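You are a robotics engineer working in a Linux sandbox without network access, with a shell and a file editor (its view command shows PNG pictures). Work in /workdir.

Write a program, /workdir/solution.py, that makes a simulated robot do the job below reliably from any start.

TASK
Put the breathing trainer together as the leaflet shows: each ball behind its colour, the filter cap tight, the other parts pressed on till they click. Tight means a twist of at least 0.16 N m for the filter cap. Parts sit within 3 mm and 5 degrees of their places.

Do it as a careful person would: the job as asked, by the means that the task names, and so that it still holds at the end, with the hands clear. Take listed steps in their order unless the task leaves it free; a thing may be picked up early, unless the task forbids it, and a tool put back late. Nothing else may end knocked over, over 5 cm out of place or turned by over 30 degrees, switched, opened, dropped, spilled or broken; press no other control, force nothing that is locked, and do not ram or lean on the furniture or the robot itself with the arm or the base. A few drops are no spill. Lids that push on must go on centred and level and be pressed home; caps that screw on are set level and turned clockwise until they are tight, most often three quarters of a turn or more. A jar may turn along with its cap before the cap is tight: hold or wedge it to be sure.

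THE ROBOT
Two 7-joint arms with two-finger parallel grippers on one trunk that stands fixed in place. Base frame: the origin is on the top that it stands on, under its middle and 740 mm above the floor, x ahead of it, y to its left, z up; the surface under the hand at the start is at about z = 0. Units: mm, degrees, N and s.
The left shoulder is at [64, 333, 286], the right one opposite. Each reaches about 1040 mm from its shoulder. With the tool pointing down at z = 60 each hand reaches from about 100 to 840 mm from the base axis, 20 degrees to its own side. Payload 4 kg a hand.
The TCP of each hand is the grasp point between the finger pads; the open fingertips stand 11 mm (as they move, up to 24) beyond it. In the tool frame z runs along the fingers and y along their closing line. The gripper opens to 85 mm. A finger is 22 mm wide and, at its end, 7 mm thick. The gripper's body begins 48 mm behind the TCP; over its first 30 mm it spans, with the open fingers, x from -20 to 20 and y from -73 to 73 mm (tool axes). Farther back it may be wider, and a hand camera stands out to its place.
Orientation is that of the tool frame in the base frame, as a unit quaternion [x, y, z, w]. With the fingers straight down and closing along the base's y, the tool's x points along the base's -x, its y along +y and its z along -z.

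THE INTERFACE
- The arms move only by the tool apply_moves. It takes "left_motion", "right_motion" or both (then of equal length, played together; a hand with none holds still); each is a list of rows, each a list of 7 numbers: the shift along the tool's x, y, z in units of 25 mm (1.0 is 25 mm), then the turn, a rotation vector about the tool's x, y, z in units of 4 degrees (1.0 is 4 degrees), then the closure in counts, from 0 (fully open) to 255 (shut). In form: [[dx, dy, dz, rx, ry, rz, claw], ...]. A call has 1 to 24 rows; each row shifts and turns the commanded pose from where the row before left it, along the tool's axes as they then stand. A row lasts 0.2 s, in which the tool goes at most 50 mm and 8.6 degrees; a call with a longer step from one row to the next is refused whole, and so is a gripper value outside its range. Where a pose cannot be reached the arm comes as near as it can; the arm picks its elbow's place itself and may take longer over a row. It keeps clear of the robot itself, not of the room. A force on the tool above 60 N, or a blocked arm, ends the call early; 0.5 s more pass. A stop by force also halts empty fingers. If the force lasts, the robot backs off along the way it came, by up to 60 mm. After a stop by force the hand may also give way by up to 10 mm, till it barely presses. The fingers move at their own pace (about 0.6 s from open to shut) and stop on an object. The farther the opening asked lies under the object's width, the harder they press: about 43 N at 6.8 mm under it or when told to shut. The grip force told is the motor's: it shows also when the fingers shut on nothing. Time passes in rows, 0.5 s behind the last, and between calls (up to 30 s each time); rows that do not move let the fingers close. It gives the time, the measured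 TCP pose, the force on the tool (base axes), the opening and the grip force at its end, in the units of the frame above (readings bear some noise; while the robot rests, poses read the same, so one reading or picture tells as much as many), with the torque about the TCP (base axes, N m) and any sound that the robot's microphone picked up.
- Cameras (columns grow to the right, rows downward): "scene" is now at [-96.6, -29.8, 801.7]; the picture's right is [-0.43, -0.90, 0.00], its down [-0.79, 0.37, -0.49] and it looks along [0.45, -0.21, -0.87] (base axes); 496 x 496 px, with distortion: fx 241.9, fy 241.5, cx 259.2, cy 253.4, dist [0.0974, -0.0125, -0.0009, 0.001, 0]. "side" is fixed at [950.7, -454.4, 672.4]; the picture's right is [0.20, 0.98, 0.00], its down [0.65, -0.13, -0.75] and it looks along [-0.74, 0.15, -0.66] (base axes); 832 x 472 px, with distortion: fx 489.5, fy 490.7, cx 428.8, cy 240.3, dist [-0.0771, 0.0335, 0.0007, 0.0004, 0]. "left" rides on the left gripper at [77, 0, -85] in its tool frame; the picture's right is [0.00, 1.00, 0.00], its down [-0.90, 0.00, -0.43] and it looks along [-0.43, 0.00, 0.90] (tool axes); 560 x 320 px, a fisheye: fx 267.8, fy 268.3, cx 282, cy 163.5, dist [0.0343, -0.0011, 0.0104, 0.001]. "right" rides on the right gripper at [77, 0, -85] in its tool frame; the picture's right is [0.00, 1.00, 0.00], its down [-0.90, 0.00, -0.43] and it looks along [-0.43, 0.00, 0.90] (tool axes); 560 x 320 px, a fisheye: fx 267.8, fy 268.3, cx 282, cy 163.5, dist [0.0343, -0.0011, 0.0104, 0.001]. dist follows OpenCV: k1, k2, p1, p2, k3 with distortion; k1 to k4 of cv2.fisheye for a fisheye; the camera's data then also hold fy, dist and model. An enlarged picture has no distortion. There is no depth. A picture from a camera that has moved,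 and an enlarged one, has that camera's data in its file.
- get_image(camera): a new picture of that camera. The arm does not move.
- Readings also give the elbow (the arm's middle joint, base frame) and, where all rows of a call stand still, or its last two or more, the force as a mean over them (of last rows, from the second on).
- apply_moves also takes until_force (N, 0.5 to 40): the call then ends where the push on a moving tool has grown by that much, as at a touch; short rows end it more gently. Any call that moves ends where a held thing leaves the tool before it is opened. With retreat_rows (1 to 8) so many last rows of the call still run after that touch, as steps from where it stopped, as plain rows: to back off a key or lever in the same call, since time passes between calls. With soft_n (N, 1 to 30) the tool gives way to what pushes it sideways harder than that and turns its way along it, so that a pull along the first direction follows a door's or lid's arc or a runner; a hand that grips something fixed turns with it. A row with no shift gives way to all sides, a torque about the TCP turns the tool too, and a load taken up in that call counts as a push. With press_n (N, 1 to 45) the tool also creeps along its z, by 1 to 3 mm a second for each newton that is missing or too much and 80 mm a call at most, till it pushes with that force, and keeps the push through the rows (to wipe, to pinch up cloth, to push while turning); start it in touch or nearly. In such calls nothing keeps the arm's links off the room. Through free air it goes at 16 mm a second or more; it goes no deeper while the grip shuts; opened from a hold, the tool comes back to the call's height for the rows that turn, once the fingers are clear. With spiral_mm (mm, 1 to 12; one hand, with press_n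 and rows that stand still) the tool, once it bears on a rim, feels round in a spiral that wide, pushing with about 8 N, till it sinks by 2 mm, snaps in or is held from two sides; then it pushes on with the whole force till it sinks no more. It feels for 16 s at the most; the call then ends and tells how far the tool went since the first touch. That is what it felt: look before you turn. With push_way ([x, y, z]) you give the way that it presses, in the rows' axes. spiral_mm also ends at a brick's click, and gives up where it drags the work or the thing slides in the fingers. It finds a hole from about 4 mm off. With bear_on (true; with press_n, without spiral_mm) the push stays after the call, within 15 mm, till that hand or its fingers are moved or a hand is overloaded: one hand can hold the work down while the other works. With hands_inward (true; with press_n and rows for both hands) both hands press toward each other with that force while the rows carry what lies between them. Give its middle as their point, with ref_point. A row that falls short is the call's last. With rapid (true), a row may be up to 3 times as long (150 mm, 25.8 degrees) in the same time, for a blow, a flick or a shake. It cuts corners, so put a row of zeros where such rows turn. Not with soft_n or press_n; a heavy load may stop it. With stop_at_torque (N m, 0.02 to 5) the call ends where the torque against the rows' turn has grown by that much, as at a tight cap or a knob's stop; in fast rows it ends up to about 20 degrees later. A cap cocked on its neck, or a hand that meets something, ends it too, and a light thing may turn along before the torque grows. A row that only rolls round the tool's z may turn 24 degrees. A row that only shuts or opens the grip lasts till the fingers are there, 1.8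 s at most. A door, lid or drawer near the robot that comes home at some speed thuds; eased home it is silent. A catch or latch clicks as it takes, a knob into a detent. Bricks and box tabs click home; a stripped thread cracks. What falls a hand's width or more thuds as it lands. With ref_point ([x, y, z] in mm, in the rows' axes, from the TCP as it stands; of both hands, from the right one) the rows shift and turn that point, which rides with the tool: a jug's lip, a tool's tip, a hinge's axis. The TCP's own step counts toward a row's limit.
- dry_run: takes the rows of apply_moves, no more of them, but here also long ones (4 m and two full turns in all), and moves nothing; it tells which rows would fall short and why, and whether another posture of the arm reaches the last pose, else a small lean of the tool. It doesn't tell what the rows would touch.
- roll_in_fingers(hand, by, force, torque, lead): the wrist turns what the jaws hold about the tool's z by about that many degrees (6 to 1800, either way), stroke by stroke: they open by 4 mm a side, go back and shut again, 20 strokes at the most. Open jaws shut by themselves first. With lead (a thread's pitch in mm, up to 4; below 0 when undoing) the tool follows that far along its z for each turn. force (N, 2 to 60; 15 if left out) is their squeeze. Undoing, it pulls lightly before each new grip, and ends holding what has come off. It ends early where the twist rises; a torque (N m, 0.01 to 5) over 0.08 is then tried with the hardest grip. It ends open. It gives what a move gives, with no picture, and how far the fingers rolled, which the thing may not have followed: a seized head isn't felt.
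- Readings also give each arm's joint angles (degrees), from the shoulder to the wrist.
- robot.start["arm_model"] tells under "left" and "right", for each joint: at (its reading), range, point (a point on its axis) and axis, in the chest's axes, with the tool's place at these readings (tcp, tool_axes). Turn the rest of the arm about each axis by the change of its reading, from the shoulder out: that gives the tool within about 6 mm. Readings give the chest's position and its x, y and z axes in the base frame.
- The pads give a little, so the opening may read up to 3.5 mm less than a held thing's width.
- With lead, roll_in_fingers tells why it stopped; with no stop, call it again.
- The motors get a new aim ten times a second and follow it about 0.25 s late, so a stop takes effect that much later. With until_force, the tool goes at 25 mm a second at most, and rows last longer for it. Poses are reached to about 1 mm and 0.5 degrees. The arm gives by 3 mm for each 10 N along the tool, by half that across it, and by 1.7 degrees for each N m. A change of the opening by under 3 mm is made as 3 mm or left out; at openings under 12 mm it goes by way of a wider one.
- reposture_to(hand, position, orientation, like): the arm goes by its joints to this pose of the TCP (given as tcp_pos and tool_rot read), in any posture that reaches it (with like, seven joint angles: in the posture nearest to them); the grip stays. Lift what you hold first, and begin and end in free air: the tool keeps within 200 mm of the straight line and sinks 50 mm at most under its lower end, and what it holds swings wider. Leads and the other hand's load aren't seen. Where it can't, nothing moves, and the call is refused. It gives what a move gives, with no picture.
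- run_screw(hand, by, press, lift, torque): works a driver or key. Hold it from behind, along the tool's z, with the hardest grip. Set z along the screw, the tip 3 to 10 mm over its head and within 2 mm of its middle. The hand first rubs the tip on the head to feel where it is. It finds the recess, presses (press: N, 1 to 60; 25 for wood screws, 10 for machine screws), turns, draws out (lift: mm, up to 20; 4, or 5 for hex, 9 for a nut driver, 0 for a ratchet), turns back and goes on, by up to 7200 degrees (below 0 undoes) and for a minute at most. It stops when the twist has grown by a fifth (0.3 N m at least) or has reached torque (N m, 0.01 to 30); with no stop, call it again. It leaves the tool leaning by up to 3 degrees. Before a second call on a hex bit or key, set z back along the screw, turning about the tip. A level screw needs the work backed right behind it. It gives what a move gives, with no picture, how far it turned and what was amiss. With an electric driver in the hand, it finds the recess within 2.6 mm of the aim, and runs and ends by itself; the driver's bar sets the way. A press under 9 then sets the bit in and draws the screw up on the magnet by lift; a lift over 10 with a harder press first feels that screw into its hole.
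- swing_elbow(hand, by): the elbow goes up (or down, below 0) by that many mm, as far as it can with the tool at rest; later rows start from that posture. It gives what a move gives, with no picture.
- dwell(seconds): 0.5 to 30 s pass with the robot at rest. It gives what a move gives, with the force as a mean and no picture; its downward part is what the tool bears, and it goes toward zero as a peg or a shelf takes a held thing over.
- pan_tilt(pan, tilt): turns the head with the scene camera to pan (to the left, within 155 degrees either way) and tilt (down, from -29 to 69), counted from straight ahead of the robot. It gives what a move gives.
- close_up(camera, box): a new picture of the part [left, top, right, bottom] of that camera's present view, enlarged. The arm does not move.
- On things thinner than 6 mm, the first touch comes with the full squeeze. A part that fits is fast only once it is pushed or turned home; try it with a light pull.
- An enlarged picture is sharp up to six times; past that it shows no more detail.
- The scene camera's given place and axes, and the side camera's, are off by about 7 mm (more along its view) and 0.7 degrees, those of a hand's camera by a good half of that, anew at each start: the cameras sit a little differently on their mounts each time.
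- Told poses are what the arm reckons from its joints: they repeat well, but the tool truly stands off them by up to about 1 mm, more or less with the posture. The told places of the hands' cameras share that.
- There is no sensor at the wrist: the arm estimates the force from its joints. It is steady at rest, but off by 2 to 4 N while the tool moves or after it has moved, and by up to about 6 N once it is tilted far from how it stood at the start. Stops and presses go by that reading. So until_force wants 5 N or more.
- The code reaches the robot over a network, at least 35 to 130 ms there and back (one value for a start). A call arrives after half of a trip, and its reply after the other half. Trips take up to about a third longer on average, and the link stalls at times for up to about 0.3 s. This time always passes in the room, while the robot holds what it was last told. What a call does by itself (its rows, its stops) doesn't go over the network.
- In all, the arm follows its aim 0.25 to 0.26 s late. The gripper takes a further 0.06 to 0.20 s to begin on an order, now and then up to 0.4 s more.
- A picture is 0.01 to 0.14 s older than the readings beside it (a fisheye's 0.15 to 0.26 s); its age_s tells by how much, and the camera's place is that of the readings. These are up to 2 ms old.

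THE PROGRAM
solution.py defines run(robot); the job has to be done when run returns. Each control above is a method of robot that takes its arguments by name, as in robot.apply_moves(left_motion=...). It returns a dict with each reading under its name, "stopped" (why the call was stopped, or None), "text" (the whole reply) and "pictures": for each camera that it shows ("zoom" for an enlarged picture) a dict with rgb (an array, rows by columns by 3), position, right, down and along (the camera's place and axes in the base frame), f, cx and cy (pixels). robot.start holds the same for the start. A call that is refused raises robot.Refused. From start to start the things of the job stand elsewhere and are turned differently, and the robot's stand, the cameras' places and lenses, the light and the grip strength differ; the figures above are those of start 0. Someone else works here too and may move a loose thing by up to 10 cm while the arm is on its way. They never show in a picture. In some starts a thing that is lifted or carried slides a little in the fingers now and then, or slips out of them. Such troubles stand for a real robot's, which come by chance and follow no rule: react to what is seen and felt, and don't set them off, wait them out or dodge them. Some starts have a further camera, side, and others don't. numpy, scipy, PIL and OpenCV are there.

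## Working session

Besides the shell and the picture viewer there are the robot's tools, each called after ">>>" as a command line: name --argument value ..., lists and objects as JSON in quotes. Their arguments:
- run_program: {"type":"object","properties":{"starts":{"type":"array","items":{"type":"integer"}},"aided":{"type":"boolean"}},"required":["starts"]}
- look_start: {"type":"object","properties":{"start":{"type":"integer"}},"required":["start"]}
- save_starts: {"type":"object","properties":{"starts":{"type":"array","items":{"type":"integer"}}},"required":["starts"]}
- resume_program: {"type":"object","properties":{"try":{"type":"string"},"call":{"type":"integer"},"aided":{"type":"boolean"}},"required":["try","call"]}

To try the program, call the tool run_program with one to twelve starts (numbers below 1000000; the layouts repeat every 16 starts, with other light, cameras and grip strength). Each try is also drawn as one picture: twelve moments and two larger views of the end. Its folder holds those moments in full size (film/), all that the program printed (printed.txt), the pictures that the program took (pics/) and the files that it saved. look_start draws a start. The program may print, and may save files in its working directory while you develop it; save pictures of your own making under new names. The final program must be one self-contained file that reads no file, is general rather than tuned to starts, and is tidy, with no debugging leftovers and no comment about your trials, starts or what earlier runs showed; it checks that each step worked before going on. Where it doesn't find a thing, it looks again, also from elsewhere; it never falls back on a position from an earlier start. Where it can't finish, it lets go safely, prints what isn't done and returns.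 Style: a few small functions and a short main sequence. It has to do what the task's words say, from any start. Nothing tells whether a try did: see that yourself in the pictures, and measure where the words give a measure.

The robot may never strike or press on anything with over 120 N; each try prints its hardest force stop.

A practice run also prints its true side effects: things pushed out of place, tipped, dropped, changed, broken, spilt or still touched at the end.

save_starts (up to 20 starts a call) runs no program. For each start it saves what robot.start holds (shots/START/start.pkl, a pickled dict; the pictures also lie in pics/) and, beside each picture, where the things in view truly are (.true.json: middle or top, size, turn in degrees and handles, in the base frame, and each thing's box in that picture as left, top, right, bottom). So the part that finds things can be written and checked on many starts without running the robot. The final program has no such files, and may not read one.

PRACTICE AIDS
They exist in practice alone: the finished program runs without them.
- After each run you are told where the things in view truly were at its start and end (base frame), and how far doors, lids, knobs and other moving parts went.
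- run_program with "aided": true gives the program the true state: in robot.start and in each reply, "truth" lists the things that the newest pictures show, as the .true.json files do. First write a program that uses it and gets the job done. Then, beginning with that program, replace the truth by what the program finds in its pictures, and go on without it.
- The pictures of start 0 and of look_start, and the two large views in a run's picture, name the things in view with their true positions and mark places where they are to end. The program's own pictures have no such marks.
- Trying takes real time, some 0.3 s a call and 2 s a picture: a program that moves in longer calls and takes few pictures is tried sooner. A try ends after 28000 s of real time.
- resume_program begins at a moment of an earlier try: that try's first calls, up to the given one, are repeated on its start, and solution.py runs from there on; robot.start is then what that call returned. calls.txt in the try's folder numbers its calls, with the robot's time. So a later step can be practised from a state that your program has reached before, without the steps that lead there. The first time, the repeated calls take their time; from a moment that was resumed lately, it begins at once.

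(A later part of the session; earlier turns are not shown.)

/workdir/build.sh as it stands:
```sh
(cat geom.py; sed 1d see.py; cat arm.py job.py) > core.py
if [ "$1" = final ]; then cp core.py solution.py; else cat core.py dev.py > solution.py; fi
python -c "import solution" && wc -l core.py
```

```bash
cd /workdir && cat geom.py see.py
```

```text
from collections import namedtuple
from contextlib import suppress
from copy import copy
from itertools import product

import numpy as np
import cv2
from scipy.ndimage import gaussian_filter1d
from scipy.spatial.transform import Rotation as Rot

UP = np.array([0., 0., 1.])


def flat(deg):
    a = np.radians(deg)
    return np.stack([np.cos(a), np.sin(a), 0 * a], -1)


def bearing(v):
    return np.degrees(np.arctan2(v[..., 1], v[..., 0]))


def wrap(deg):
    return (deg + 180) % 360 - 180


def norm(v):
    return np.linalg.norm(v, axis=-1)


def unit(v):
    return v / (norm(v)[..., None] + 1e-12)


def dot(a, b):
    return (a * b).sum(-1)


def turn(vector):
    return Rot.from_rotvec(vector, degrees=True).as_matrix()


def solid(z0, z1, r, x=0, y=0, hx=0, hy=0, soft=0):
    """An upright cylinder at (x, y), stretched to a box by hx and hy, its rims rounded by soft."""
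    return x, y, z0, z1, r, hx, hy, soft


TUBE_X = {'red ball': -58, 'yellow ball': -16, 'green ball': 26}
SHAPES = {
    'base': [solid(0, 20, 6, hx=76.7, hy=46.7, soft=6), solid(20, 28.6, 6.5, 62, 26), solid(20, 34, 14.8, 58, -28), solid(34, 34, 11.7, 58, -28)]
    + [s for x in TUBE_X.values() for s in (solid(20, 28, 13.6, x, 26), solid(30.2, 30.2, 4.8, x, 26), solid(20.3, 20.3, 7.5, x, -1))],
    'bridge': [solid(0, 22, 4, hx=74, hy=15, soft=3.5), solid(22.3, 22.3, 7.2, 62, 0)],
    'filter': [solid(1, 23.8, 11)],
    'filter cap': [solid(0, 26, 19.4), solid(26, 32, 16.1), solid(32, 43, 8), solid(44, 44, 5)],
    'tube': [solid(0, 105, 16), solid(104.9, 105, 14.3)],
    'pipe': [solid(0, 105, 9.5), solid(105, 105, 7)],
    'connector': [solid(0, 40, 11.5), solid(40, 49, 8), solid(50, 50, 5)],
    'mouthpiece': [solid(0, 21, 11.5), solid(21, 22, 14.1), solid(22, 34.5, 8.9), solid(34.5, 34.5, 6.4)],
    'dust cap': [solid(0, 15, 12)],
    'rest': [solid(0, 11, 4, hx=71, hy=18)],
    'idle hand': [solid(-20, 400, 100)],
    'leaflet': [solid(-1, 0, 2, 0, 148.5, hx=208, hy=146.5)],
    **{ball: [solid(.15, 24.85, 12.35, soft=12.35)] for ball in TUBE_X}}


TINTS = {  # brightness, blueness and greenness against the table; the least mistakable parts first
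    'base': (0, 1, .06), 'leaflet': (.2, .25, 0), 'bridge': (0, 1.1, .07), 'filter cap': (-.14, .8, .27), 'dust cap': (-.05, -.95, .1),
    'red ball': (-.28, -.75, -.38), 'yellow ball': (-.1, -1, .48), 'green ball': (-.24, .4, .53), 'connector': (0, .55, 0),
    'pipe': (.14, .22, -.03), 'filter': (.25, .33, -.04), 'mouthpiece': (.12, .25, -.03), 'tube': (0, .13, 0)}
WOOD = np.array([-.5, .07])
REST_Z = 9.4


def gap(P, shape):
    """Signed distance of points from a solid."""
    x, y, z0, z1, r, hx, hy, soft = shape
    side = np.hypot((np.abs(P[..., 0] - x) - hx).clip(0), (np.abs(P[..., 1] - y) - hy).clip(0)) - r + soft
    end = np.abs(P[..., 2] - (z0 + z1) / 2) - (z1 - z0) / 2 + soft
    return np.hypot(side.clip(0), end.clip(0)) + np.maximum(side, end).clip(None, 0) - soft


def outline(shape, eye, step):
    """Points on the edges that a solid shows to the eye, and the outward normals across the line of sight."""
    x, y, z0, z1, r, hx, hy, soft = shape
    out = flat(np.linspace(0, 360, int(6.3 * r / step) + 6, endpoint=False))
    rim = out * (r - soft)
    if hx:
        sides = [(h, h * [hx, hy, 0] + h * (r - soft) + np.abs(np.cross(UP, h)) * t)
                 for h, half in zip(flat(np.arange(0, 360, 90)), (hy, hx, hy, hx)) for t in np.arange(-half, half, step * 1.5)]
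        out, rim = np.array(sides).transpose(1, 0, 2)
    edges = []
    for z, sign in ((z1 - soft, 1), (z0 + soft, -1))[:1 + (z1 > z0)]:
        P = rim + [x, y, z]
        N = unit(np.cross(eye - P, np.cross(out, UP))) * np.sign(eye[2] - z)
        shown = (N[:, 2] * sign >= 0) | ((eye[2] - z) * sign > 0 and not soft)
        P, N = (P + soft * N)[shown], N[shown]
        edges.append((P, unit(N - unit(eye - P) * dot(N, unit(eye - P))[:, None])))
    away = eye - [x, y, eye[2]]
    if not hx and not soft and norm(away) > r:
        z = np.arange(z0 + step / 2, z1, step)[:, None] * UP
        for h in flat(bearing(away) + np.degrees(np.arccos(r / norm(away))) * np.array([-1, 1])):
            edges.append((z + h * r + [x, y, 0], h + 0 * z))
    return [np.concatenate(e) for e in zip(*edges)]


class Thing:
    """A part that stands or lies on a spot, kept as the place of its foot and its axes."""

    def __init__(self, name, spot, yaw=0., lying=False):
        self.name, self.shapes, self.lying = name, SHAPES[name], lying
        self.height, self.radius = np.max(self.shapes, 0)[3:5]
        self.R = turn(UP * yaw) @ turn([63 if name == 'leaflet' else 90 * lying, 0, 0])
        self.p = spot + lying * (UP * self.radius - self.R[:, 2] * self.height / 2)

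    def yaw(self):
        return bearing(self.R[:, 0])

    def middle(self):
        return self.at(UP * self.height / 2)

    def local(self, P):
        return (P - self.p) @ self.R

    def at(self, P):
        return self.p + P @ self.R.T

    def gap(self, P):
        P = self.local(P)
        return np.min([gap(P, s) for s in self.shapes if s[3] > s[2]], 0)

    def hides(self, P, eye):
        P, eye, hidden = self.local(P), self.local(eye), np.zeros(len(P), bool)
        for s in [s for s in self.shapes if s[3] > s[2]]:
            x, y, z0, z1, r, hx, hy, _ = s
            box = np.array([[[x - hx - r, y - hy - r, z0]], [[x + hx + r, y + hy + r, z1]]])
            ends = np.sort((box - P) / (eye - P + 1e-9), 0)
            t = np.linspace(ends[0].max(1), ends[1].min(1), 12).clip(0, 1)
            hidden |= (gap(P + t[..., None] * (eye - P), s) < -.2).any(0)
        return hidden

    def edges(self, eye, step=1.5):
        """The edge points that the eye sees, their normals, and which of them are rims of holes and dots."""
        lines = [outline(s, self.local(eye), step) for s in self.shapes]
        P, N = (np.concatenate(e) for e in zip(*lines))
        marks = np.repeat([s[2] == s[3] for s in self.shapes], [len(line[0]) for line in lines])
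        shown = ~self.hides(self.at(P), eye)
        return self.at(P[shown]), N[shown] @ self.R.T, marks[shown]
from geom import *


class View:
    """A picture as log brightness, blueness and greenness, with its camera."""

    def __init__(self, picture, tool=np.eye(3), mount=np.zeros(6)):
        self.tool, self.f, self.centre = tool, picture['f'], np.array([picture['cx'], picture['cy']])
        self.eye, self.axes = np.array(picture['position']), np.array([picture[k] for k in ('right', 'down', 'along')])
        self.remount(mount)
        log = np.log(np.asarray(picture['rgb'], np.float32) + 10)
        self.colours = cv2.GaussianBlur(log @ np.float32([[.17, -1, -.5], [.17, 0, 1], [.17, 1, -.5]]), (0, 0), .8)

    def remount(self, by):
        self.eye = self.eye + self.tool @ by[:3]
        self.axes = self.axes @ turn(self.tool @ by[3:]).T

    def project(self, P):
        q = (P - self.eye) @ self.axes.T
        return q[..., :2] / q[..., 2:].clip(1) * self.f + self.centre

    def shows(self, P, margin=3):
        uv = self.project(P)
        return ((uv > margin) & (uv < np.array(self.colours.shape[1::-1]) - margin)).all(-1)

    def sample(self, P):
        uv = np.resize(self.project(P).astype(np.float32), (P.size // 900 + 1, 300, 2))
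        return cv2.remap(self.colours, uv, None, cv2.INTER_LINEAR, borderMode=cv2.BORDER_REPLICATE).ravel()[:P.size].reshape(P.shape)

    def edges(self, things, others=(), step=1.5):
        P, N = (np.concatenate(e) for e in zip(*(thing.edges(self.eye, step)[:2] for thing in things)))
        shown = self.shows(P) & ~self.blocked(P, [*things, *others])
        return P[shown], N[shown]

    def blocked(self, P, things):
        return np.any([P[:, 2] > self.eye[2]] + [thing.hides(P, self.eye) for thing in things if thing.name != 'tube'], 0)

    def across(self, P, N, reach):
        """Offsets in mm across the edges, and how strongly the picture changes at each."""
        pixel = norm(P.mean(0) - self.eye) / self.f
        offsets = np.arange(-reach, reach, pixel / 2)
        change = gaussian_filter1d(self.sample(P[:, None] + N[:, None] * offsets[:, None]), max(2, .3 / pixel), 1, 1)
        strength = norm(gaussian_filter1d(change, .8, 0)) * 10
        return offsets, (strength - .7 * gaussian_filter1d(strength, 8, 1)).clip(0)


def lever(P, N, centre):
    """How far edges move across themselves for a shift (mm) and a turn (degrees) about the centre."""
    return np.hstack([N, np.radians(np.cross(P - centre, N))])


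def peaks(offsets, strength, near, width):
    """The offset of the edge that lies nearest to the expected one, and its weight."""
    i = (strength * np.exp(-((offsets - near[:, None]) / width) ** 2 / 2)).argmax(1)[:, None]
    i = (i + np.arange(-3, 4)).clip(0, len(offsets) - 1)
    w = np.take_along_axis(strength, i, 1) ** 4 + 1e-12
    found = dot(w, offsets[i]) / w.sum(1)
    return found, np.tanh(w.max(1) ** .25 / .06) / (1 + ((found - near) / width * 2) ** 2)


def solve(J, found, weight, spread):
    return np.linalg.solve(J.T @ (J * weight[:, None]) + np.diag(1 / spread ** 2), J.T @ (found * weight))


def align(view, things, others, free, reach, riders=()):
    """Moves things as one onto their edges, by the motions in the rows of free; the first three are searched widely.
    Returns the share of edges found."""
    centre, total = things[0].p, np.zeros(len(free))
    for wide in (True, False):
        P, N = view.edges(things, others)
        if len(P) < 20:
            return 0
        offsets, strength = view.across(P, N, 1.5 * reach * wide + 3)
        J, amount = lever(P, N, centre) @ free.T, np.zeros(len(free))
        if wide:
            size = np.abs(J[:, :3]).max(0)
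            tries = np.stack(np.meshgrid(*[np.arange(-n, n + 1) * .8 / s for s in size for n in [int(min(reach, 3 * s) / .8)]]), -1).reshape(-1, len(size))
            hits = np.tanh(gaussian_filter1d(strength, .4 / np.ptp(offsets[:2]), 1) / .06)[::2]
            at = ((tries @ J[::2, :3].T - offsets[0]) / np.ptp(offsets[:2])).round().astype(int).clip(0, len(offsets) - 1)
            amount[:3] = tries[(hits[np.arange(len(hits)), at].mean(1) - .005 * norm(tries * size)).argmax()]
        for width in (1.6, 1.3, 1, 1, 1):
            found, weight = peaks(offsets, strength, J @ amount, width * max(.6, 3 * np.ptp(offsets[:2])))
            amount = solve(J, found + J @ total, weight, np.ones(len(free))) - total
        total += amount
        centre = displace([*things, *riders], amount @ free, centre)
    return weight.mean()


def displace(things, by, centre):
    for thing in things:
        thing.p, thing.R = centre + by[:3] + turn(by[3:]) @ (thing.p - centre), turn(by[3:]) @ thing.R
    return centre + by[:3]


ON_TABLE = np.eye(6)[[0, 1, 5]]
MOUNT_SPREAD = np.array([2, 2, 2, .05, .05, .01, 9, 9, 9])


def calibrate(views, base, mount):
    """Improves on how the hand's camera sits off its told place, from views of the base from several sides."""
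    for reach in (15, 3, 2):
        rows, misfit = [], 0
        for view in views:
            seen = Thing('base', base.p, base.yaw())
            align(view, [seen], [], np.eye(6)[[0, 1, 5, 2]] * 5, reach)
            misfit = max(misfit, norm(seen.p - base.p))
            P, N = view.edges([seen])
            found, weight = peaks(*view.across(P, N, 3), np.zeros(len(P)), .6)
            J = -lever(P, N, view.eye) @ np.kron(np.eye(2), view.tool)
            rows.append((np.hstack([J, lever(P, N, base.p) @ ON_TABLE.T]), found + dot(P - base.at(seen.local(P)), N), weight))
        J, found, weight = map(np.concatenate, zip(*rows))
        by = solve(J, found + J[:, :6] @ mount, weight, MOUNT_SPREAD) - np.r_[mount, 0, 0, 0]
        mount = mount + by[:6]
        displace([base], by[6:] @ ON_TABLE, base.p)
        for view in views:
            view.remount(by[:6])
    return mount, misfit


def off_colour(colours, name):
    """How far colours are from a part's; 1 is the limit."""
    tint = np.array(TINTS[name][1:])
    error = colours[..., 1:] - WOOD - tint
    return np.hypot(error @ unit(tint) / (.3 + .3 * norm(tint)), error @ unit(tint)[::-1].dot([[1, 0], [0, -1]]) / .2)


def contrasts(view, thing, shifts, step):
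    """The outline and marks of a part, and for each of its shifts how well the picture changes across them, and the colours inside."""
    step = max(step, 3.3) if thing.name == 'tube' else step  # clear plastic shows its tint only some way in
    P, N, marks = thing.edges(view.eye, step * 1.5)
    use = marks | ~thing.hides(2 * (P + N * step * .6) - view.eye, view.eye)
    P, N, marks, tint = P[use], N[use], marks[use], np.array(TINTS[thing.name])
    inside, outside = (view.sample(shifts[:, None] + P + side * step * N) for side in (-.6, .6))
    hits = np.tanh(np.where(marks, norm(inside - outside) / .3, (inside - outside) @ tint / (tint @ tint) * 2))
    return P, N, marks, hits, inside


def likeness(view, thing, shifts, step):
    """How well the picture suits a part on every side and at its holes and dots, for each shift of the part."""
    P, N, marks, hits, inside = contrasts(view, thing, shifts, step)
    hits = np.where(view.shows(shifts[:, None] + P), hits, .2)
    ahead = thing.yaw() if thing.shapes[0][5] or thing.lying else bearing(view.eye - thing.p)
    group = np.where(marks, 4, (bearing(N) - ahead + 45) % 360 // 90)
    sides = [hits[:, group == g].mean(1).clip(.03) for g in np.unique(group)]
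    return np.exp(np.log(sides).mean(0) - off_colour(np.median(inside[:, ~marks], 1), thing.name) ** 4)


def showing(view, thing, others):
    """How well a part shows where it is thought to be, as far as the others leave it in sight."""
    P, N, _, hits, _ = contrasts(view, thing, np.zeros((1, 3)), 2)
    shown = view.shows(P) & ~view.blocked(P + 2 * N, others) & ~view.blocked(P - 2 * N, others)
    return hits[0, shown].sum() / max(shown.sum(), 8)


def open_spots(view, thing, near, radius, step, others):
    """The spots within radius of near where the picture has the part's colour and no other thing accounts for it."""
    ticks = np.arange(-radius, radius + 1, step)
    grid = np.stack(np.meshgrid(near[0] + ticks, near[1] + ticks, REST_Z * (thing.name in TUBE_X)), -1).reshape(-1, 3)
    grid = grid[view.shows(grid)]
    if thing.name == 'leaflet':
        return grid
    above = UP * (thing.radius if thing.lying else thing.shapes[0][3] * .7)
    grid = grid[off_colour(view.sample(grid + above), thing.name) < 1.3]
    for other in others:
        grid = grid[other.gap(grid + UP * 10) > 5]
        if thing.lying or other.name != 'tube':
            grid = grid[~other.hides(grid + above, view.eye)]
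    return grid


def candidates(view, name, near, radius, others, lying):
    """The three likeliest places of a part within radius of near, each with its score."""
    model = Thing(name, near, 0, lying)
    length = model.height / 2 if lying else model.shapes[0][5]
    step, swing = np.clip(length / 11, 3, 12), 60 if name == 'leaflet' else 180
    grid = open_spots(view, model, near, radius, step, others)
    tiles, best = np.unique(grid // (view.eye[2] / 4), axis=0, return_inverse=True)[1].ravel(), np.zeros((len(grid), 2))
    for tile in np.unique(tiles):
        here = np.flatnonzero(tiles == tile)
        middle = grid[here].mean(0)
        for yaw in np.arange(-swing, swing, np.degrees(step * 1.5 / length)) + bearing(middle - near) - 90 if length else [0]:
            thing = Thing(name, middle, yaw, lying)
            if name == 'leaflet' and thing.local(view.eye)[2] < 100:
                continue
            score = likeness(view, thing, grid[here] - middle, step)
            better = score > best[here, 0]
            best[here[better]] = np.c_[score, yaw + 0 * score][better]
    found = []
    while len(found) < 3 and len(grid) and best[:, 0].max() > .2:
        i = best[:, 0].argmax()
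        thing = Thing(name, grid[i], best[i, 1], lying)
        align(view, [thing], others, ON_TABLE[:2 + (length > 0)] * 5, step + 1)
        found.append((best[i, 0] if name == 'leaflet' else likeness(view, thing, np.zeros((1, 3)), step * .7)[0], thing))
        best[norm(grid - grid[i]) < 5 * step] = 0
    return found


def spot(view, name, near, radius, others=(), least=None, fallen=False):
    """The part of that name in the view, or None. Pale parts and the bridge are easily mistaken, so they need a higher score."""
    least = least or (.45 if name in ('base', 'leaflet', 'filter cap', 'dust cap', *TUBE_X) else .66)
    found = candidates(view, name, near, radius, others, False)
    if fallen and name not in ('bridge', *TUBE_X):
        found += candidates(view, name, near, radius, others, True)
    return max([(least, None)] + found, key=lambda f: f[0])[1]
```

```bash
cd /workdir && cat arm.py
```

```text
# ---------------------------------------------------------------- the arm

SHOULDER = {'left': np.array([60., 330., 286.]), 'right': np.array([60., -330., 286.])}
UPPER_ARM, FOREARM, WRIST = 420.8, 314.3, 309.5
CAMERA = np.array([77., 0., -85.])
CAMERA_AXES = np.array([[0, 1, 0], [-.903, 0, -.43], [-.43, 0, .903]])


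def tool_axes(heading, lean):
    """The tool pointing down with its camera toward the heading, its wrist leaning that way too."""
    h, a = flat(heading + 0. * lean), np.radians(lean + 0. * heading)[..., None]
    x, z = np.cos(a) * h - np.sin(a) * UP, -np.sin(a) * h - np.cos(a) * UP
    return np.stack([x, np.cross(z, x), z], -1)


def tip_length(width):
    return np.sqrt(57.15 ** 2 - (width / 2 - 4.9) ** 2) - 32.8


def finger_balls(width):
    """The fingers as balls (x, y, z, radius) in the tool's frame."""
    w, tip = width / 2, tip_length(width)
    balls = [(x, w + 3.5, tip - d, 3.6) for x in (-7.5, 0, 7.5) for d in (3.6, 10, 17)]
    balls += [(x, w + 6, tip - d, 6.5) for x in (-5, 5) for d in (24, 32)] + [(0, w + 12, tip - 45, 15), (0, w / 2 + 33, -42, 16)]
    return np.vstack([balls, np.multiply(balls, [1, -1, 1, 1])])


BODY_BALLS = np.array(
    [(x, side * y, z, r) for side in (-1, 1) for x, y, z, r in ((0, 53, -64, 20), (0, 22, -68, 20), (60, 25, -155, 26))]
    + [(0, 0, -68, 20), (78, 0, -93, 26), (-47, 0, -85, 22), (-47, 0, -105, 22), (0, 0, -112, 42), (0, 0, -140, 42)]
    + [(0, 0, z, 48) for z in (-180, -220, -265, -310)])


def rod_gap(P, a, b, radius):
    t = (dot(P - a, b - a) / dot(b - a, b - a)).clip(0, 1)
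    return norm(P - a - t[..., None] * (b - a)) - radius


def robot_gap(P):
    """The distance of points from the robot's shoulders, its head and the pole that bears it."""
    fixed = [solid(0, 335, 50, *s[:2]) for s in SHOULDER.values()] + [solid(0, 70, 55), solid(0, 130, 5, hx=70, hy=25), solid(700, 870, 85, -135)]
    return np.min([gap(P, s) for s in fixed] + [rod_gap(P, UP * 120, np.array([-170, 0, 700]), 35)], 0)


class Hand:
    name = 'hand'

    def __init__(self, robot, side):
        self.robot, self.side, self.shoulder = robot, side, SHOULDER[side]
        self.claw, self.clicks, self.load = 0, 0, None
        self.note(robot.start)

    def note(self, reply):
        self.p, self.R = np.array(reply[self.side + '_tcp_pos']), Rot.from_quat(reply[self.side + '_tool_rot']).as_matrix()
        self.width, self.joints = reply[self.side + '_width'], reply[self.side + '_joint angles']
        self.stopped, self.short, self.dropped = reply['stopped'], 'out of reach' in reply['text'], 'left the tool' in reply['text']
        heard = ' '.join(line for line in reply['text'].splitlines() if line.startswith('heard'))
        self.clicks += heard.count('snap') - heard.count('pop')

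    def move(self, p, R=None, step=45., **how):
        """Moves through one pose or several, and tells whether it came to the last."""
        rows, p0, R0 = [], self.p, self.R
        for p1, R1 in zip(np.reshape(p, (-1, 3)), np.reshape(self.R if R is None else R, (-1, 3, 3))):
            w = Rot.from_matrix(R0.T @ R1).as_rotvec(degrees=True)
            n = int(max(norm(p1 - p0) / step, norm(w) / 8.5) + .999)
            rows += [[*((p1 - p0) @ R0 @ turn(w * i / n) / n / 25), *(w / n / 4), self.claw] for i in range(n)]
            p0, R0 = p1, R1
        self.send(rows, **how)
        return not self.stopped and norm(self.p - p0) < 6

    def send(self, rows, **how):
        for i in range(0, len(rows), 24):
            self.note(self.robot.apply_moves(**{self.side + '_motion': np.array(rows[i:i + 24]).tolist()}, **how))
            if self.stopped or self.short:
                break

    def still(self, rows=1, **how):
        self.send([[0, 0, 0, 0, 0, 0, self.claw]] * rows, **how)

    def pushing(self, force):
        return dict(press_n=force, push_way=(-UP @ self.R).tolist())

    def grip(self, width):
        self.claw = int(np.clip(255 * (1 - width / 85), 0, 255))
        self.still(2)

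    def hides(self, P, eye):
        balls = finger_balls(self.width)
        centres = self.p + balls[:, :3] @ self.R.T - eye
        along = centres @ unit(P - eye).T
        return ((norm(centres)[:, None] ** 2 - along ** 2 < (balls[:, 3:] + .5) ** 2) & (along < norm(P - eye))).any(0)

    def joint_room(self, p, R):
        """How far poses are from the arm's limits with its elbow up, and where the elbow is."""
        wrist = p - WRIST * R[..., 2]
        reach, way = norm(wrist - self.shoulder), unit(wrist - self.shoulder)
        along = ((UPPER_ARM ** 2 - FOREARM ** 2 + reach ** 2) / (2 * reach)).clip(-UPPER_ARM, UPPER_ARM)[..., None]
        elbow = self.shoulder + way * along + unit(UP - way * way[..., 2:]) * np.sqrt(UPPER_ARM ** 2 - along ** 2)
        fore = unit(wrist - elbow)
        bend = np.degrees(np.arccos(dot(fore, R[..., 2]).clip(-1, 1)))
        roll = np.degrees(np.abs(np.arctan2(dot(fore, R[..., 1]), dot(fore, R[..., 0]))))
        inward = np.degrees(np.arcsin(dot(np.cross(fore, R[..., 2]), unit(np.cross(UP, way))).clip(-1, 1)))
        return np.min([reach - 246, 725 - reach, 2 * (114 - bend), 2 * (inward - 5), 168 - roll], 0), elbow

    def cost(self, p, R, width, things):
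        """Grows as poses near the arm's limits, the robot, the table or the things; up to about 10 is safe."""
        balls = np.vstack([finger_balls(width), BODY_BALLS])
        P, radius = p[..., None, :] + np.einsum('...ij,kj->...ki', R, balls[:, :3]), balls[:, 3]
        room, elbow = self.joint_room(p, R)
        own = np.minimum(robot_gap(P), rod_gap(P, self.shoulder, elbow[..., None, :], 48)) - radius
        rest = np.min([thing.gap(P) - radius for thing in things] + [(P[..., 2] - radius) * 10 + 20], 0)
        return 10 * np.exp([-room / 8, (8 - own.min(-1)) / 6, (3 - rest.min(-1)) / 3]).sum(0)

    def polar(self, p, R):
        """A pose as the wrist's bearing and distance from the shoulder, the height, the wrist's roll and the lean."""
        wrist, heading = p - WRIST * R[:, 2] - self.shoulder, bearing(R[:, 1]) + 90
        lean = np.degrees(np.arcsin(-R[:, 2] @ flat(heading)))
        return np.array([bearing(wrist), norm(wrist[:2]), p[2], wrap(heading - bearing(wrist)), lean])

    def arc(self, a, b):
        """Poses from one polar pose to another."""
        n = int(max(np.abs(b - a) * [(a[1] + b[1]) / 4500, 1 / 40, 1 / 40, 0, 1 / 7]) + abs((b - a)[[0, 3]].sum()) / 7.5) + 2
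        q = np.linspace(a, b, n)
        R = tool_axes(q[:, 0] + q[:, 3], q[:, 4])
        p = self.shoulder + flat(q[:, 0]) * q[:, 1:2] + WRIST * R[..., 2]
        return np.c_[p[:, :2], q[:, 2]], R

    def route(self, p, R, floor, things):
        """The poses of a safe way round the shoulder to a point over p: at the height floor, or else higher or tucked in."""
        routes = []
        for extra, tucked in product(range(0, 250, 50), (False, True)):
            a, b = (self.polar(q + UP * max(0, floor + extra - q[2]), axes) for q, axes in ((self.p, self.R), (p, R)))
            corners = [a, *[np.r_[c[0], min(c[1], 300), c[2:]] for c in (a, b) if tucked], b]
            way, turns = map(np.concatenate, zip(*map(self.arc, corners, corners[1:])))
            routes.append((self.cost(way, turns, self.width, things).max() + extra / 50 + 4 * tucked, way, turns))
        return min(routes, key=lambda route: route[0])[1:]

    def travel(self, p, R, floor, things):
        """Goes up, over and down to a pose. Where the way is barred it goes back along it."""
        way, turns = self.route(p, R, floor, things)
        if self.move(way, turns):
            return self.move(p, R, step=30)
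        passed = (norm(way - self.p) + 200 * norm(turns - self.R).max(-1)).argmin()
        if not self.dropped:
            self.move(way[:passed][::-1], turns[:passed][::-1])
        return False

    def untwist(self):
        """Rises and takes the joints back to the plain posture with the elbow up."""
        self.move(self.p + UP * max(0, 360 - self.p[2]))
        way = np.clip(bearing(self.p - self.shoulder), -60, 60)
        R = tool_axes(way, np.clip(self.polar(self.p, self.R)[4], -20, 20))
        with suppress(self.robot.Refused):
            self.note(self.robot.reposture_to(
                hand=self.side, position=(self.shoulder * [1, 1, 0] + flat(way) * 300 + UP * 380).tolist(),
                orientation=Rot.from_matrix(R).as_quat().tolist(), like=[-np.sign(self.shoulder[1]) * way, 10, 0, 90, 0, 85, 0]))

    def park(self):
        start = self.polar(self.p + UP * max(0, 320 - self.p[2]), self.R)
        self.move(*self.arc(start, np.array([np.clip(start[0], -30, 30), 290, 470, *start[3:]])))
```

```bash
cd /workdir && cat job.py
```

```text
# ---------------------------------------------------------------- the job

# The part's width, the fingertips' height over its foot, how far it slides on,
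# how far a light push may leave it proud, and the opening for pressing on its top.
Grip = namedtuple('Grip', 'width tips entry proud top', defaults=(0, 0, 0))
GRIPS = {
    'filter': Grip(22, 13, 10, 5.5), 'filter cap': Grip(39, 9, 22, 4), 'tube': Grip(32, 75, 10, 7, 23), 'pipe': Grip(19, 75, 10, 7),
    'bridge': Grip(38, 10, 8, 5), 'connector': Grip(23, 22, 12, 9), 'mouthpiece': Grip(18, 24, 10, 8.5), 'dust cap': Grip(24, 3, 12, 7),
    **{ball: Grip(25, 5, 0, 3) for ball in TUBE_X}}
STEPS = [  # the leaflet's order, with the place on the base where each part's foot is brought
    ('filter', (58, -28, 24)), ('filter cap', (58, -28, 26)),
    *[('tube', (x, 26, 20)) for x in TUBE_X.values()], *[(ball, (x, 26, 122)) for ball, x in TUBE_X.items()],
    ('pipe', (62, 26, 20)), ('bridge', (0, 26, 117)),
    ('connector', (58, -28, 52)), ('mouthpiece', (58, -28, 92)), ('dust cap', (58, -28, 114))]
THREAD_TURN, THREAD_DEPTH = 1080, 6
REVERSIBLE = ('filter', 'tube', 'pipe')
# Ways to handle a lying part: with the camera toward its top (1) or foot (-1), the lean on taking it and on putting it down.
RESCUES = [(1, 40, -50), (-1, -50, 40)] + [(side, lean, lean) for side in (1, -1) for lean in (-20, 0, 15, 30)]


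class Stuck(Exception):
    pass


def grasp_point(foot, R, name):
    """Where the TCP is when the tool, with axes R, holds an upright part."""
    width, tips = GRIPS[name][:2]
    return foot + UP * (tips + 11 * np.abs(R[..., 2, 0]) - 8 * R[..., 2, 2])[..., None] - R[..., 2] * (tip_length(width) - 8)


def grasp_of(part, R):
    """The same for a part as it rests; a lying one is held just over the table, as far from its foot as an upright one."""
    tips = GRIPS[part.name].tips
    return grasp_point(part.at(UP * (tips + 13.5)) * [1, 1, 0] + UP * (2.5 - tips) if part.lying else part.p, R, part.name)


class Job:
    def __init__(self, robot):
        self.robot, self.hand, self.mount = robot, None, np.zeros(6)
        self.base, self.built, self.loose, self.cleared, self.taken_at = None, [], [], [], None

    def things(self, but=None):
        return [thing for thing in [self.base, *self.built, *self.loose] if thing is not but]

    # Looking

    def look_round(self):
        """Finds the base and the leaflet with the head, and gives the job to the nearer hand."""
        camera = self.robot.start['pictures']['scene']
        box = [int(c + side * .6 * camera['f']) for side in (-1, 1) for c in (camera['cx'], camera['cy'])]
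        for pan in (None, -25, 25, 0, -55, 55):
            if pan is not None:
                self.robot.pan_tilt(pan=pan, tilt=52)
            view = View(self.robot.close_up(camera='scene', box=box)['pictures']['zoom'])
            self.base = self.base or spot(view, 'base', np.array([300, 0, 0]), 700)
            leaflet = self.base and spot(view, 'leaflet', self.base.p, 450)
            if leaflet:
                self.loose.append(leaflet)
                break
        if not self.base:
            raise Stuck('I cannot see the base')
        sides = ['left', 'right'][::1 if self.base.p[1] > 0 else -1]
        self.hand = Hand(self.robot, sides[0])
        idle = Hand(self.robot, sides[1])
        idle.park()
        self.loose.append(Thing('idle hand', idle.p))

    def look(self, at, size):
        """An enlarged picture from the hand's camera, size mm wide at that point."""
        hand = self.hand
        hand.still()
        camera = self.robot.start['pictures'][hand.side]
        ray, limit = CAMERA_AXES @ ((at - hand.p) @ hand.R - CAMERA), np.array(camera['rgb'].shape[1::-1])
        middle = [camera['cx'], camera['cy']] + camera['f'] * np.arctan2(norm(ray[:2]), ray[2]) * unit(ray[:2])
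        box = middle.clip(20, limit - 20) + np.array([[-1], [1]]) * camera['f'] * np.arctan(size / 2 / norm(ray))
        reply = self.robot.close_up(camera=hand.side, box=box.clip(0, limit).astype(int).ravel().tolist())
        return View(reply['pictures']['zoom'], hand.R, self.mount)

    def view_of(self, at, distance, size, side, lean, floor):
        """Takes the camera to that distance from a point, about side degrees round from straight beyond it, and looks."""
        hand = self.hand
        headings, leans = np.meshgrid(np.arange(0, 360, 15.), np.arange(-46, 30, 5.))
        R = tool_axes(headings, leans)
        ray = R @ [-.27, 0, .963]
        p = at - ray * distance - R @ CAMERA
        sight = at - ray[..., None, :] * np.linspace(40, distance, 10)[:, None]
        cost = hand.cost(p, R, 85, self.things()) + (floor - p[..., 2]).clip(0) + (60 - robot_gap(sight).min(-1)).clip(0) / 10
        cost += (wrap(headings - bearing(at - hand.shoulder) - side) / 40) ** 2 + ((leans - lean) / 8) ** 2
        best = np.unravel_index(cost.argmin(), cost.shape)
        self.travel(p[best], R[best], max(floor, 190))
        return self.look(at, size)

    def travel(self, p, R, floor=190):
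        """Takes the hand to a pose, with its load clear of the tall parts, and tells whether it got there."""
        hand = self.hand
        floor = max(floor, 165 + norm(hand.load[0])) if hand.load else floor
        there = hand.travel(p, R, floor, self.things())
        if there and abs(hand.joints[0]) < 150:
            return True
        if hand.stopped and (hand.load or not hand.dropped):
            return False
        if not hand.stopped:
            hand.untwist()
        return hand.travel(p, R, floor, self.things())

    def calibrate(self):
        """Learns how the hand's camera sits on its mount; starts over if the views of the base do not agree."""
        for guess in (0, 14, -14):
            views, self.mount = [], np.r_[guess * CAMERA_AXES[2], 0, 0, 0]
            for distance, side, lean in ((460, -90, -15), (240, -100, 0), (240, 0, 0), (240, 100, 0), (420, 90, -15)):
                view = self.view_of(self.base.p + UP * 20, distance, 230, side, lean, 135)
                seen = spot(view, 'base', self.base.p, 40, least=.25)
                if not seen:
                    self.find_base()
                    continue
                views.append(view)
                self.base, (self.mount, misfit) = seen, calibrate(views, seen, self.mount)
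                if misfit > 2.5:
                    break
            if len(views) > 3 and misfit <= 2.5:
                return
        raise Stuck('I cannot get a steady view of the base')

    def sweep(self, near=None):
        """Views of the table: round a point first, then all round the shoulder, from two sides in turn."""
        shoulder = self.hand.shoulder * [1, 1, 0]
        inward = -np.sign(shoulder[1])
        spots = [(shoulder + r * flat(inward * angle), side * inward) for r, angle, side in (
            (220, 110, -30), (250, 60, 30), (240, 0, 0), (230, -55, 0), (420, -38, 90), (470, -8, -90), (380, 75, 90), (420, 30, -110))]
        spots += [(at + 40 * flat(100. * i), side + (70 if side <= 0 else -150)) for i, (at, side) in enumerate(spots)]
        if near is not None:
            spots = [(near, 0), (near, 90)] + sorted(spots, key=lambda s: norm(s[0] - near))
        for at, side in spots:
            yield self.view_of(at * [1, 1, 0] + UP * 30, 460, 400, side, 10, 290)

    def search(self, names, near=None):
        names = sorted(names, key=list(TINTS).index)
        for view in self.sweep(near):
            for name in list(names):
                part = spot(view, name, view.eye, 600, self.things(), fallen=near is not None)
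                if part:
                    self.loose.append(part)
                    names.remove(name)
            if not names:
                return
        raise Stuck('I cannot find the ' + ' and the '.join(names))

    def find_base(self):
        for view in self.sweep(self.base.p):
            seen = spot(view, 'base', view.eye, 600, self.loose)
            if seen:
                displace([self.base, *self.built], np.r_[seen.p - self.base.p, UP * wrap(2 * (seen.yaw() - self.base.yaw())) / 2], self.base.p)
                return
        raise Stuck('I cannot find the base')

    def follow_base(self, view, in_front):
        """Brings the base's place up to date and tells how far it moved; if it is not in the view, looks for it."""
        was, shown = self.base.p, [self.base] + [part for part in self.built if part.name not in TUBE_X]
        hidden = [part for part in self.built if part.name in TUBE_X]
        align(view, shown, in_front, np.vstack([ON_TABLE * 5, np.eye(6)[2] * .3]), 8, hidden)
        if showing(view, self.base, self.built + in_front) > .4:
            return norm(self.base.p - was)
        self.find_base()
        return np.inf

    def survey(self):
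        self.search([name for name, _ in STEPS])
        balls = np.array([part.p for part in self.loose if part.name in TUBE_X])
        self.loose.append(Thing('rest', balls.mean(0) * [1, 1, 0], bearing(balls[0] - balls[1])))

    # Handling

    def plan(self, part, seat, tried):
        """The tool's axes for taking a part and for setting it on, with one lean for both so that it stays upright.
        It shuns the headings tried before."""
        hand, width, things = self.hand, GRIPS[part.name].width, self.things(but=part)
        leans, keyed = np.arange(-35, 36, 5.)[:, None], part.name == 'bridge'
        headings = part.yaw() + np.arange(0, 360, 180 if keyed else 10)
        axes = [tool_axes(headings + by, leans) for by in (0, self.base.yaw() - part.yaw())]
        take, put = (hand.cost(grasp_point(foot, R, part.name), R, width + 14, things)
                     for foot, R in zip((part.p, self.base.at(seat)), axes))
        take = take + sum(3 * np.exp(-(wrap(headings - bearing(old[:, 0])) / 50) ** 2) for old in tried)
        cost = take[:, :, None] + put[:, None] + ((leans / 10) ** 2 * (1 + (leans < 0)))[..., None] + keyed * 1e6 * (1 - np.eye(len(headings)))
        lean, i, j = np.unravel_index(cost.argmin(), cost.shape)
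        return axes[0][lean, i], axes[1][lean, j]

    def resight(self, part):
        """Looks at a part below the hand, brings its place up to date and tells how far it was off."""
        was, others, long = part.middle(), self.things(but=part), part.name == 'bridge' or part.lying
        view = self.look(was, 200 if long else 130)
        free = np.eye(6)[:3] if part.name in TUBE_X else ON_TABLE[:2 + long]
        share = align(view, [part], others + [self.hand], free * 5, 8)
        if share * showing(view, part, others + [self.hand]) > .11:
            return norm((part.middle() - was)[:2])
        self.loose.remove(part)
        self.loose += filter(None, [spot(view, part.name, was, 110, others)])
        return np.inf

    def take(self, part, R):
        """Comes down on a part and grips it, provided that it stays where it was seen."""
        hand, width = self.hand, GRIPS[part.name].width
        hand.claw = int(255 - 3 * (width + 16))
        if not self.travel(grasp_of(part, R) + UP * 70, R) or self.resight(part) > 4:
            return False
        if hand.move(grasp_of(part, R), R, until_force=15) and (part.lying or self.resight(part) < 3):
            hand.grip(width - 8)
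            if -4 < hand.width - width < 2:
                self.loose.remove(part)
                self.cleared.append(part.middle() * [1, 1, 0])
                self.taken_at = hand.p, hand.R
                part.p = part.p - hand.R[:, 1] * dot(part.p - hand.p, hand.R[:, 1])
                hand.load = (part.p - hand.p) @ hand.R, hand.R.T @ part.R
                return True
            hand.grip(width + 16)
        hand.move(hand.p + UP * 70)
        return False

    def put_down(self, p, R):
        """Lowers the held part to the table at that pose of the tool, and lets go."""
        if self.travel(p + UP * 20, R):
            self.hand.move(p - UP * 3, R, until_force=6)
        self.release()

    def effort(self, p, R, part):
        """The cost of coming straight down to a pose with the fingers open for a part."""
        return self.hand.cost(p + [0 * UP, 200 * UP], R, GRIPS[part.name].width + 16, self.things()).sum()

    def landing(self, part, R, side, lean, upright):
        """The best cleared spot and heading for putting down a lying part that was taken with axes R: cost, tool's pose, middle."""
        options = []
        for spot, heading in product([part.middle() * [1, 1, 0], *self.cleared], range(0, 360, 20)):
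            then, R1 = Thing(part.name, spot, heading + 90 * side, not upright), tool_axes(heading, lean)
            p1, axis = then.p + R1 @ R.T @ (grasp_of(part, R) - part.p), then.at(UP * np.linspace(0, then.height, 5)[:, None])
            room = min(thing.gap(axis).min() for thing in self.things()) - then.radius
            cost = self.effort(p1, R1, part) + 10 * np.exp(2 - room / 4) + norm(spot - part.p) / 300
            if not upright:
                R2 = tool_axes(bearing(then.R[:, 2]), 40)
                cost += 10 + self.effort(grasp_of(then, R2), R2, part)
            options.append((cost, p1, R1, spot))
        return min(options, key=lambda option: option[0])

    def rescue(self, part, tried):
        """Stands a lying part up by leaning over its top end; where there is no room for that, lays it down in a handier way."""
        self.loose.remove(part)
        ends = [Thing(part.name, part.middle() * [1, 1, 0], part.yaw() + flip, True) for flip in (0, 180)[:1 + (part.name in REVERSIBLE)]]
        options = []
        for (side, lean, end_lean), part in product(RESCUES, ends):
            heading = bearing(side * part.R[:, 2])
            R = tool_axes(heading, lean)
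            cost = self.effort(grasp_of(part, R), R, part) + 15 * sum(norm(R - old).max() < .2 for old in tried)
            if cost < 60:
                more, *landing = self.landing(part, R, side, end_lean, lean != end_lean)
                options.append((cost + more, part, R, *landing))
        if not options:
            raise Stuck(f'the {part.name} lies where I cannot take it')
        _, part, R, p1, R1, spot = min(options, key=lambda option: option[0])
        self.loose.append(part)
        tried.append(R)
        if self.take(part, R):
            self.put_down(p1, R1)
            self.search([part.name], spot)

    def pick(self, name, seat):
        """Takes an upright part, and returns it with the tool's axes for setting it on."""
        last, tried = self.base.p, []
        for _ in range(12):
            if not self.nearest(name, last):
                self.search([name], last)
            part = self.nearest(name, last)
            last = part.p
            if part.lying:
                self.rescue(part, tried)
                continue
            R, R_seat = self.plan(part, seat, tried)
            if self.take(part, R):
                return part, R_seat
            tried.append(R)
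        raise Stuck('I cannot get hold of the ' + name)

    def nearest(self, name, to):
        return min([part for part in self.loose if part.name == name], key=lambda part: (part.lying, norm(part.p - to)), default=None)

    def holding(self, part):
        """Whether the part is still in the fingers; if so it is placed where they carry it."""
        hand = self.hand
        part.p, part.R = hand.p + hand.R @ hand.load[0], hand.R @ hand.load[1]
        return hand.width > GRIPS[part.name].width - 5

    def regauge(self, view, part, doubt):
        """Corrects the held part's place; it counts as having slid only if that suits the picture better by doubt."""
        hand, slid = self.hand, copy(part)
        free = np.vstack([np.eye(6)[:3] * 3, np.r_[0, 0, 0, hand.R[:, 1] * 2]])
        if align(view, [slid], [hand], free, 8) > align(view, [part], [hand], free / 5, 2) + doubt:
            part.p, part.R = slid.p, slid.R
        hand.load = (part.p - hand.p) @ hand.R, hand.R.T @ part.R

    def aim(self, part, seat, R, doubt):
        """Brings the held part over its seat, looks at both, and returns the pose that seats it; None if it fell."""
        hand, over = self.hand, UP * (GRIPS[part.name].entry + 30)
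        for _ in range(8):
            p, R = self.seating(part, seat, R)
            near = norm((p - hand.p)[:2]) < 10 and norm(R - hand.R).max() < .2
            there = hand.move(p + over, R) if near else self.travel(p + over, R)
            view = self.look(self.base.at(seat) / 2 + self.base.p / 2 + UP * 10, 320)
            if not self.holding(part):
                return None
            was = part.p
            self.regauge(view, part, doubt)
            if self.follow_base(view, [hand, part]) < 3 and norm(part.p - was) < 3 and there:
                return self.seating(part, seat, R)
        raise Stuck('I cannot line up the ' + part.name)

    def seating(self, part, seat, R):
        """The tool's pose near the axes R at which the held part sits upright in its seat."""
        offset, axes = self.hand.load
        tilt = np.degrees(np.cross(R @ axes[:, 2], UP))
        R = turn(tilt * (norm(tilt) > 2.5 and part.name not in TUBE_X)) @ R
        if part.name == 'bridge':
            R = turn(UP * wrap(self.base.yaw() - bearing(R @ axes[:, 0]))) @ R
        return self.base.at(seat) - R @ offset, R

    def set_on(self, part, seat, R):
        """Slides the held part onto its seat with a light push and returns the hand's height when home; None if it fell."""
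        hand, grip = self.hand, GRIPS[part.name]
        for attempt in range(5):
            pose = self.aim(part, seat, R, .05 if attempt > 1 else .25)
            if not pose:
                return None
            p, R = pose
            hand.move(p + UP * (grip.entry + 3 * (grip.entry > 0)), R, step=20)
            if grip.entry:
                feel = dict(spiral_mm=3 + attempt, **hand.pushing(16)) if attempt else hand.pushing(12)
                hand.still(8 + grip.entry // 2, **feel)
            if not self.holding(part):
                return None
            if -8 < hand.p[2] - p[2] < grip.proud:
                return p[2]
        raise Stuck(f'the {part.name} does not go on')

    def release(self):
        hand = self.hand
        hand.load = None
        hand.grip(hand.width + 13)
        hand.move(hand.p + UP * 45)

    def press(self, home, forces, clicks):
        """Pushes harder and harder, until the part clicks or the hand sinks past its home height."""
        hand = self.hand
        for force in forces:
            if hand.clicks > clicks or hand.p[2] < home - 3:
                break
            hand.still(4, **hand.pushing(force))

    def press_top(self, part, clicks):
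        """Presses a part home with the fingertips on its top."""
        hand, opening = self.hand, GRIPS[part.name].top
        headings, leans = np.meshgrid(part.yaw() + np.arange(0, 360, 10.), np.arange(0, 31, 3.))
        R = tool_axes(headings, leans)
        top = part.p + UP * part.height
        p = top - R[..., 2] * tip_length(opening) - R[..., 0] * leans[..., None].clip(0, 9) + UP * 6
        best = np.unravel_index((hand.cost(p, R, opening, self.things(but=part)) + (leans / 2) ** 2).argmin(), leans.shape)
        hand.grip(opening)
        if not self.travel(p[best], R[best]):
            return
        hand.still(6, **hand.pushing(15))
        self.press(top[2] + tip_length(opening) - 8, (30, 40, 45, 45), clicks)
        if hand.clicks <= clicks:
            hand.move(hand.p - UP * 3, step=1)
        hand.move(hand.p + UP * 45)

    def stroke(self, foot):
        """The longest clockwise turn of the hand round the filter cap that takes little lean."""
        hand, best = self.hand, (np.inf, None)
        things = [thing for thing in self.things() if thing.name not in ('filter', 'filter cap')]
        for lean in np.arange(0, 33, 4.):
            R = tool_axes(bearing(foot - hand.shoulder) + np.arange(160, -161, -8.), lean)
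            free = hand.cost(grasp_point(foot, R, 'filter cap'), R, 54, things) < 12
            run = max((run[free[run]] for run in np.split(np.arange(len(R)), np.flatnonzero(~free))), key=len)
            if len(run) > 3:
                best = min(best, (THREAD_TURN / 8 / (len(run) - 1) + (lean / 10) ** 2, R[run]), key=lambda b: b[0])
        if best[1] is None:
            raise Stuck('there is no room to turn the filter cap')
        return best[1]

    def tighten(self, cap, seat):
        """Turns the cap on, stroke by stroke, pressing the base to the table, until the twist stops it twice."""
        hand, turned, R = self.hand, 0, self.stroke(cap.p)
        foot = lambda: self.base.at(seat - UP * THREAD_DEPTH * min(turned / THREAD_TURN, 1))
        while turned < THREAD_TURN + 400:
            yaw = self.base.yaw()
            hand.grip(53)
            if not self.travel(grasp_point(foot(), R[0], cap.name) + UP * 40, R[0], 90):
                break
            cap.p = foot()
            if self.follow_base(self.look(self.base.p + UP * 20, 230), [hand]) > 4:
                R = self.stroke(foot())
                continue
            turned += wrap(self.base.yaw() - yaw)
            hand.move(grasp_point(foot(), R[0], cap.name), R[0], step=20)
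            hand.grip(31)
            hand.still(3, **hand.pushing(20))
            done, stops = 0, []
            while done < len(R) * 8 - 16 and len(stops) < 8:
                rest = R[int(done / 8 + 1.5):]
                P = grasp_point(foot(), rest, cap.name)
                hand.move(np.c_[P[:, :2], hand.p[2] + 0 * P[:, 2]], rest, **hand.pushing(20), stop_at_torque=.3 if turned < THREAD_TURN + 100 else .2)
                done = (bearing(R[0, :, 1]) - bearing(hand.R[:, 1]) + 20) % 360 - 20
                if not hand.stopped:
                    break
                stops.append(done)
                if len(stops) > 1 and stops[-1] - stops[-2] < 25 and turned + done > THREAD_TURN - 80:
                    cap.p = self.base.at(seat - UP * THREAD_DEPTH)
                    return
            if done < 10:
                break
            turned += done
        raise Stuck('the filter cap does not get tight')

    def ball_inside(self, ball):
        """Looks straight down the ball's tube."""
        ball.p = ball.p * [1, 1, 0] + UP * 30
        view = self.view_of(ball.p, 290, 100, 0, -16, 190)
        return np.percentile(off_colour(view.sample(ball.p + UP * 15 + 8 * flat(np.arange(0, 360, 10))), ball.name), 10) < 1.3

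    def fit(self, name, seat):
        """Does one step of the leaflet."""
        hand, seat = self.hand, np.array(seat, float)
        for _ in range(4):
            part, R = self.pick(name, seat)
            clicks = hand.clicks
            home = self.set_on(part, seat, R)
            if home is not None:
                part = Thing(name, self.base.at(seat), self.base.yaw())
                self.built.append(part)
                if self.fasten(part, seat, home, clicks):
                    return
                self.built.remove(part)
            hand.load = None
            self.search([name], hand.p)
        raise Stuck(f'the {name} keeps falling')

    def fasten(self, part, seat, home, clicks):
        """Makes fast a part that the hand holds on its seat, lets it go and tells whether it stayed there."""
        hand = self.hand
        if part.name in TUBE_X:
            self.release()
            return self.ball_inside(part)
        if part.name == 'filter':
            self.press(home + 4, (16, 22, 28), clicks)
        elif part.name == 'filter cap':
            self.release()
            self.tighten(part, seat)
        else:
            self.press(home, (18, 26, 35, 45), clicks)
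        self.release()
        for _ in range(3):
            if part.name.startswith('filter') or hand.clicks > clicks:
                return True
            self.press_top(part, clicks)
        raise Stuck(f'the {part.name} does not click')

    def finish(self):
        """Puts back whatever is still held, lets go and takes the hand clear."""
        hand = self.hand
        if hand.load:
            self.put_down(*self.taken_at)
        hand.grip(hand.width + 13)
        hand.move(hand.p + UP * max(0, 280 - hand.p[2]))


def run(robot):
    job, left = Job(robot), list(STEPS)
    try:
        job.look_round()
        job.calibrate()
        job.survey()
        while left:
            job.fit(*left[0])
            left.pop(0)
    except (Stuck, robot.Refused) as why:
        print(f'Stopped: {why}. Not done: ' + ', '.join(name for name, _ in left))
    if job.hand:
        job.finish()
```

```bash
cd /workdir && sh build.sh && grep -n "^_DROP" dev.py && cat lg.sh && ls runs | tail -8
```

```text
997 core.py
68:_DROP = {}
grep -v '^      #.*Tz [-0-9.]* *\(until_force=15\|press_n=[0-9]*\)\? *$' runs/$1/log.txt | grep -v '^      @' | cut -c1-${W:-170}
017_start30
017_start31
017_start36
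017_start39
018_start31
018_start36
019_start31
019_start36
```

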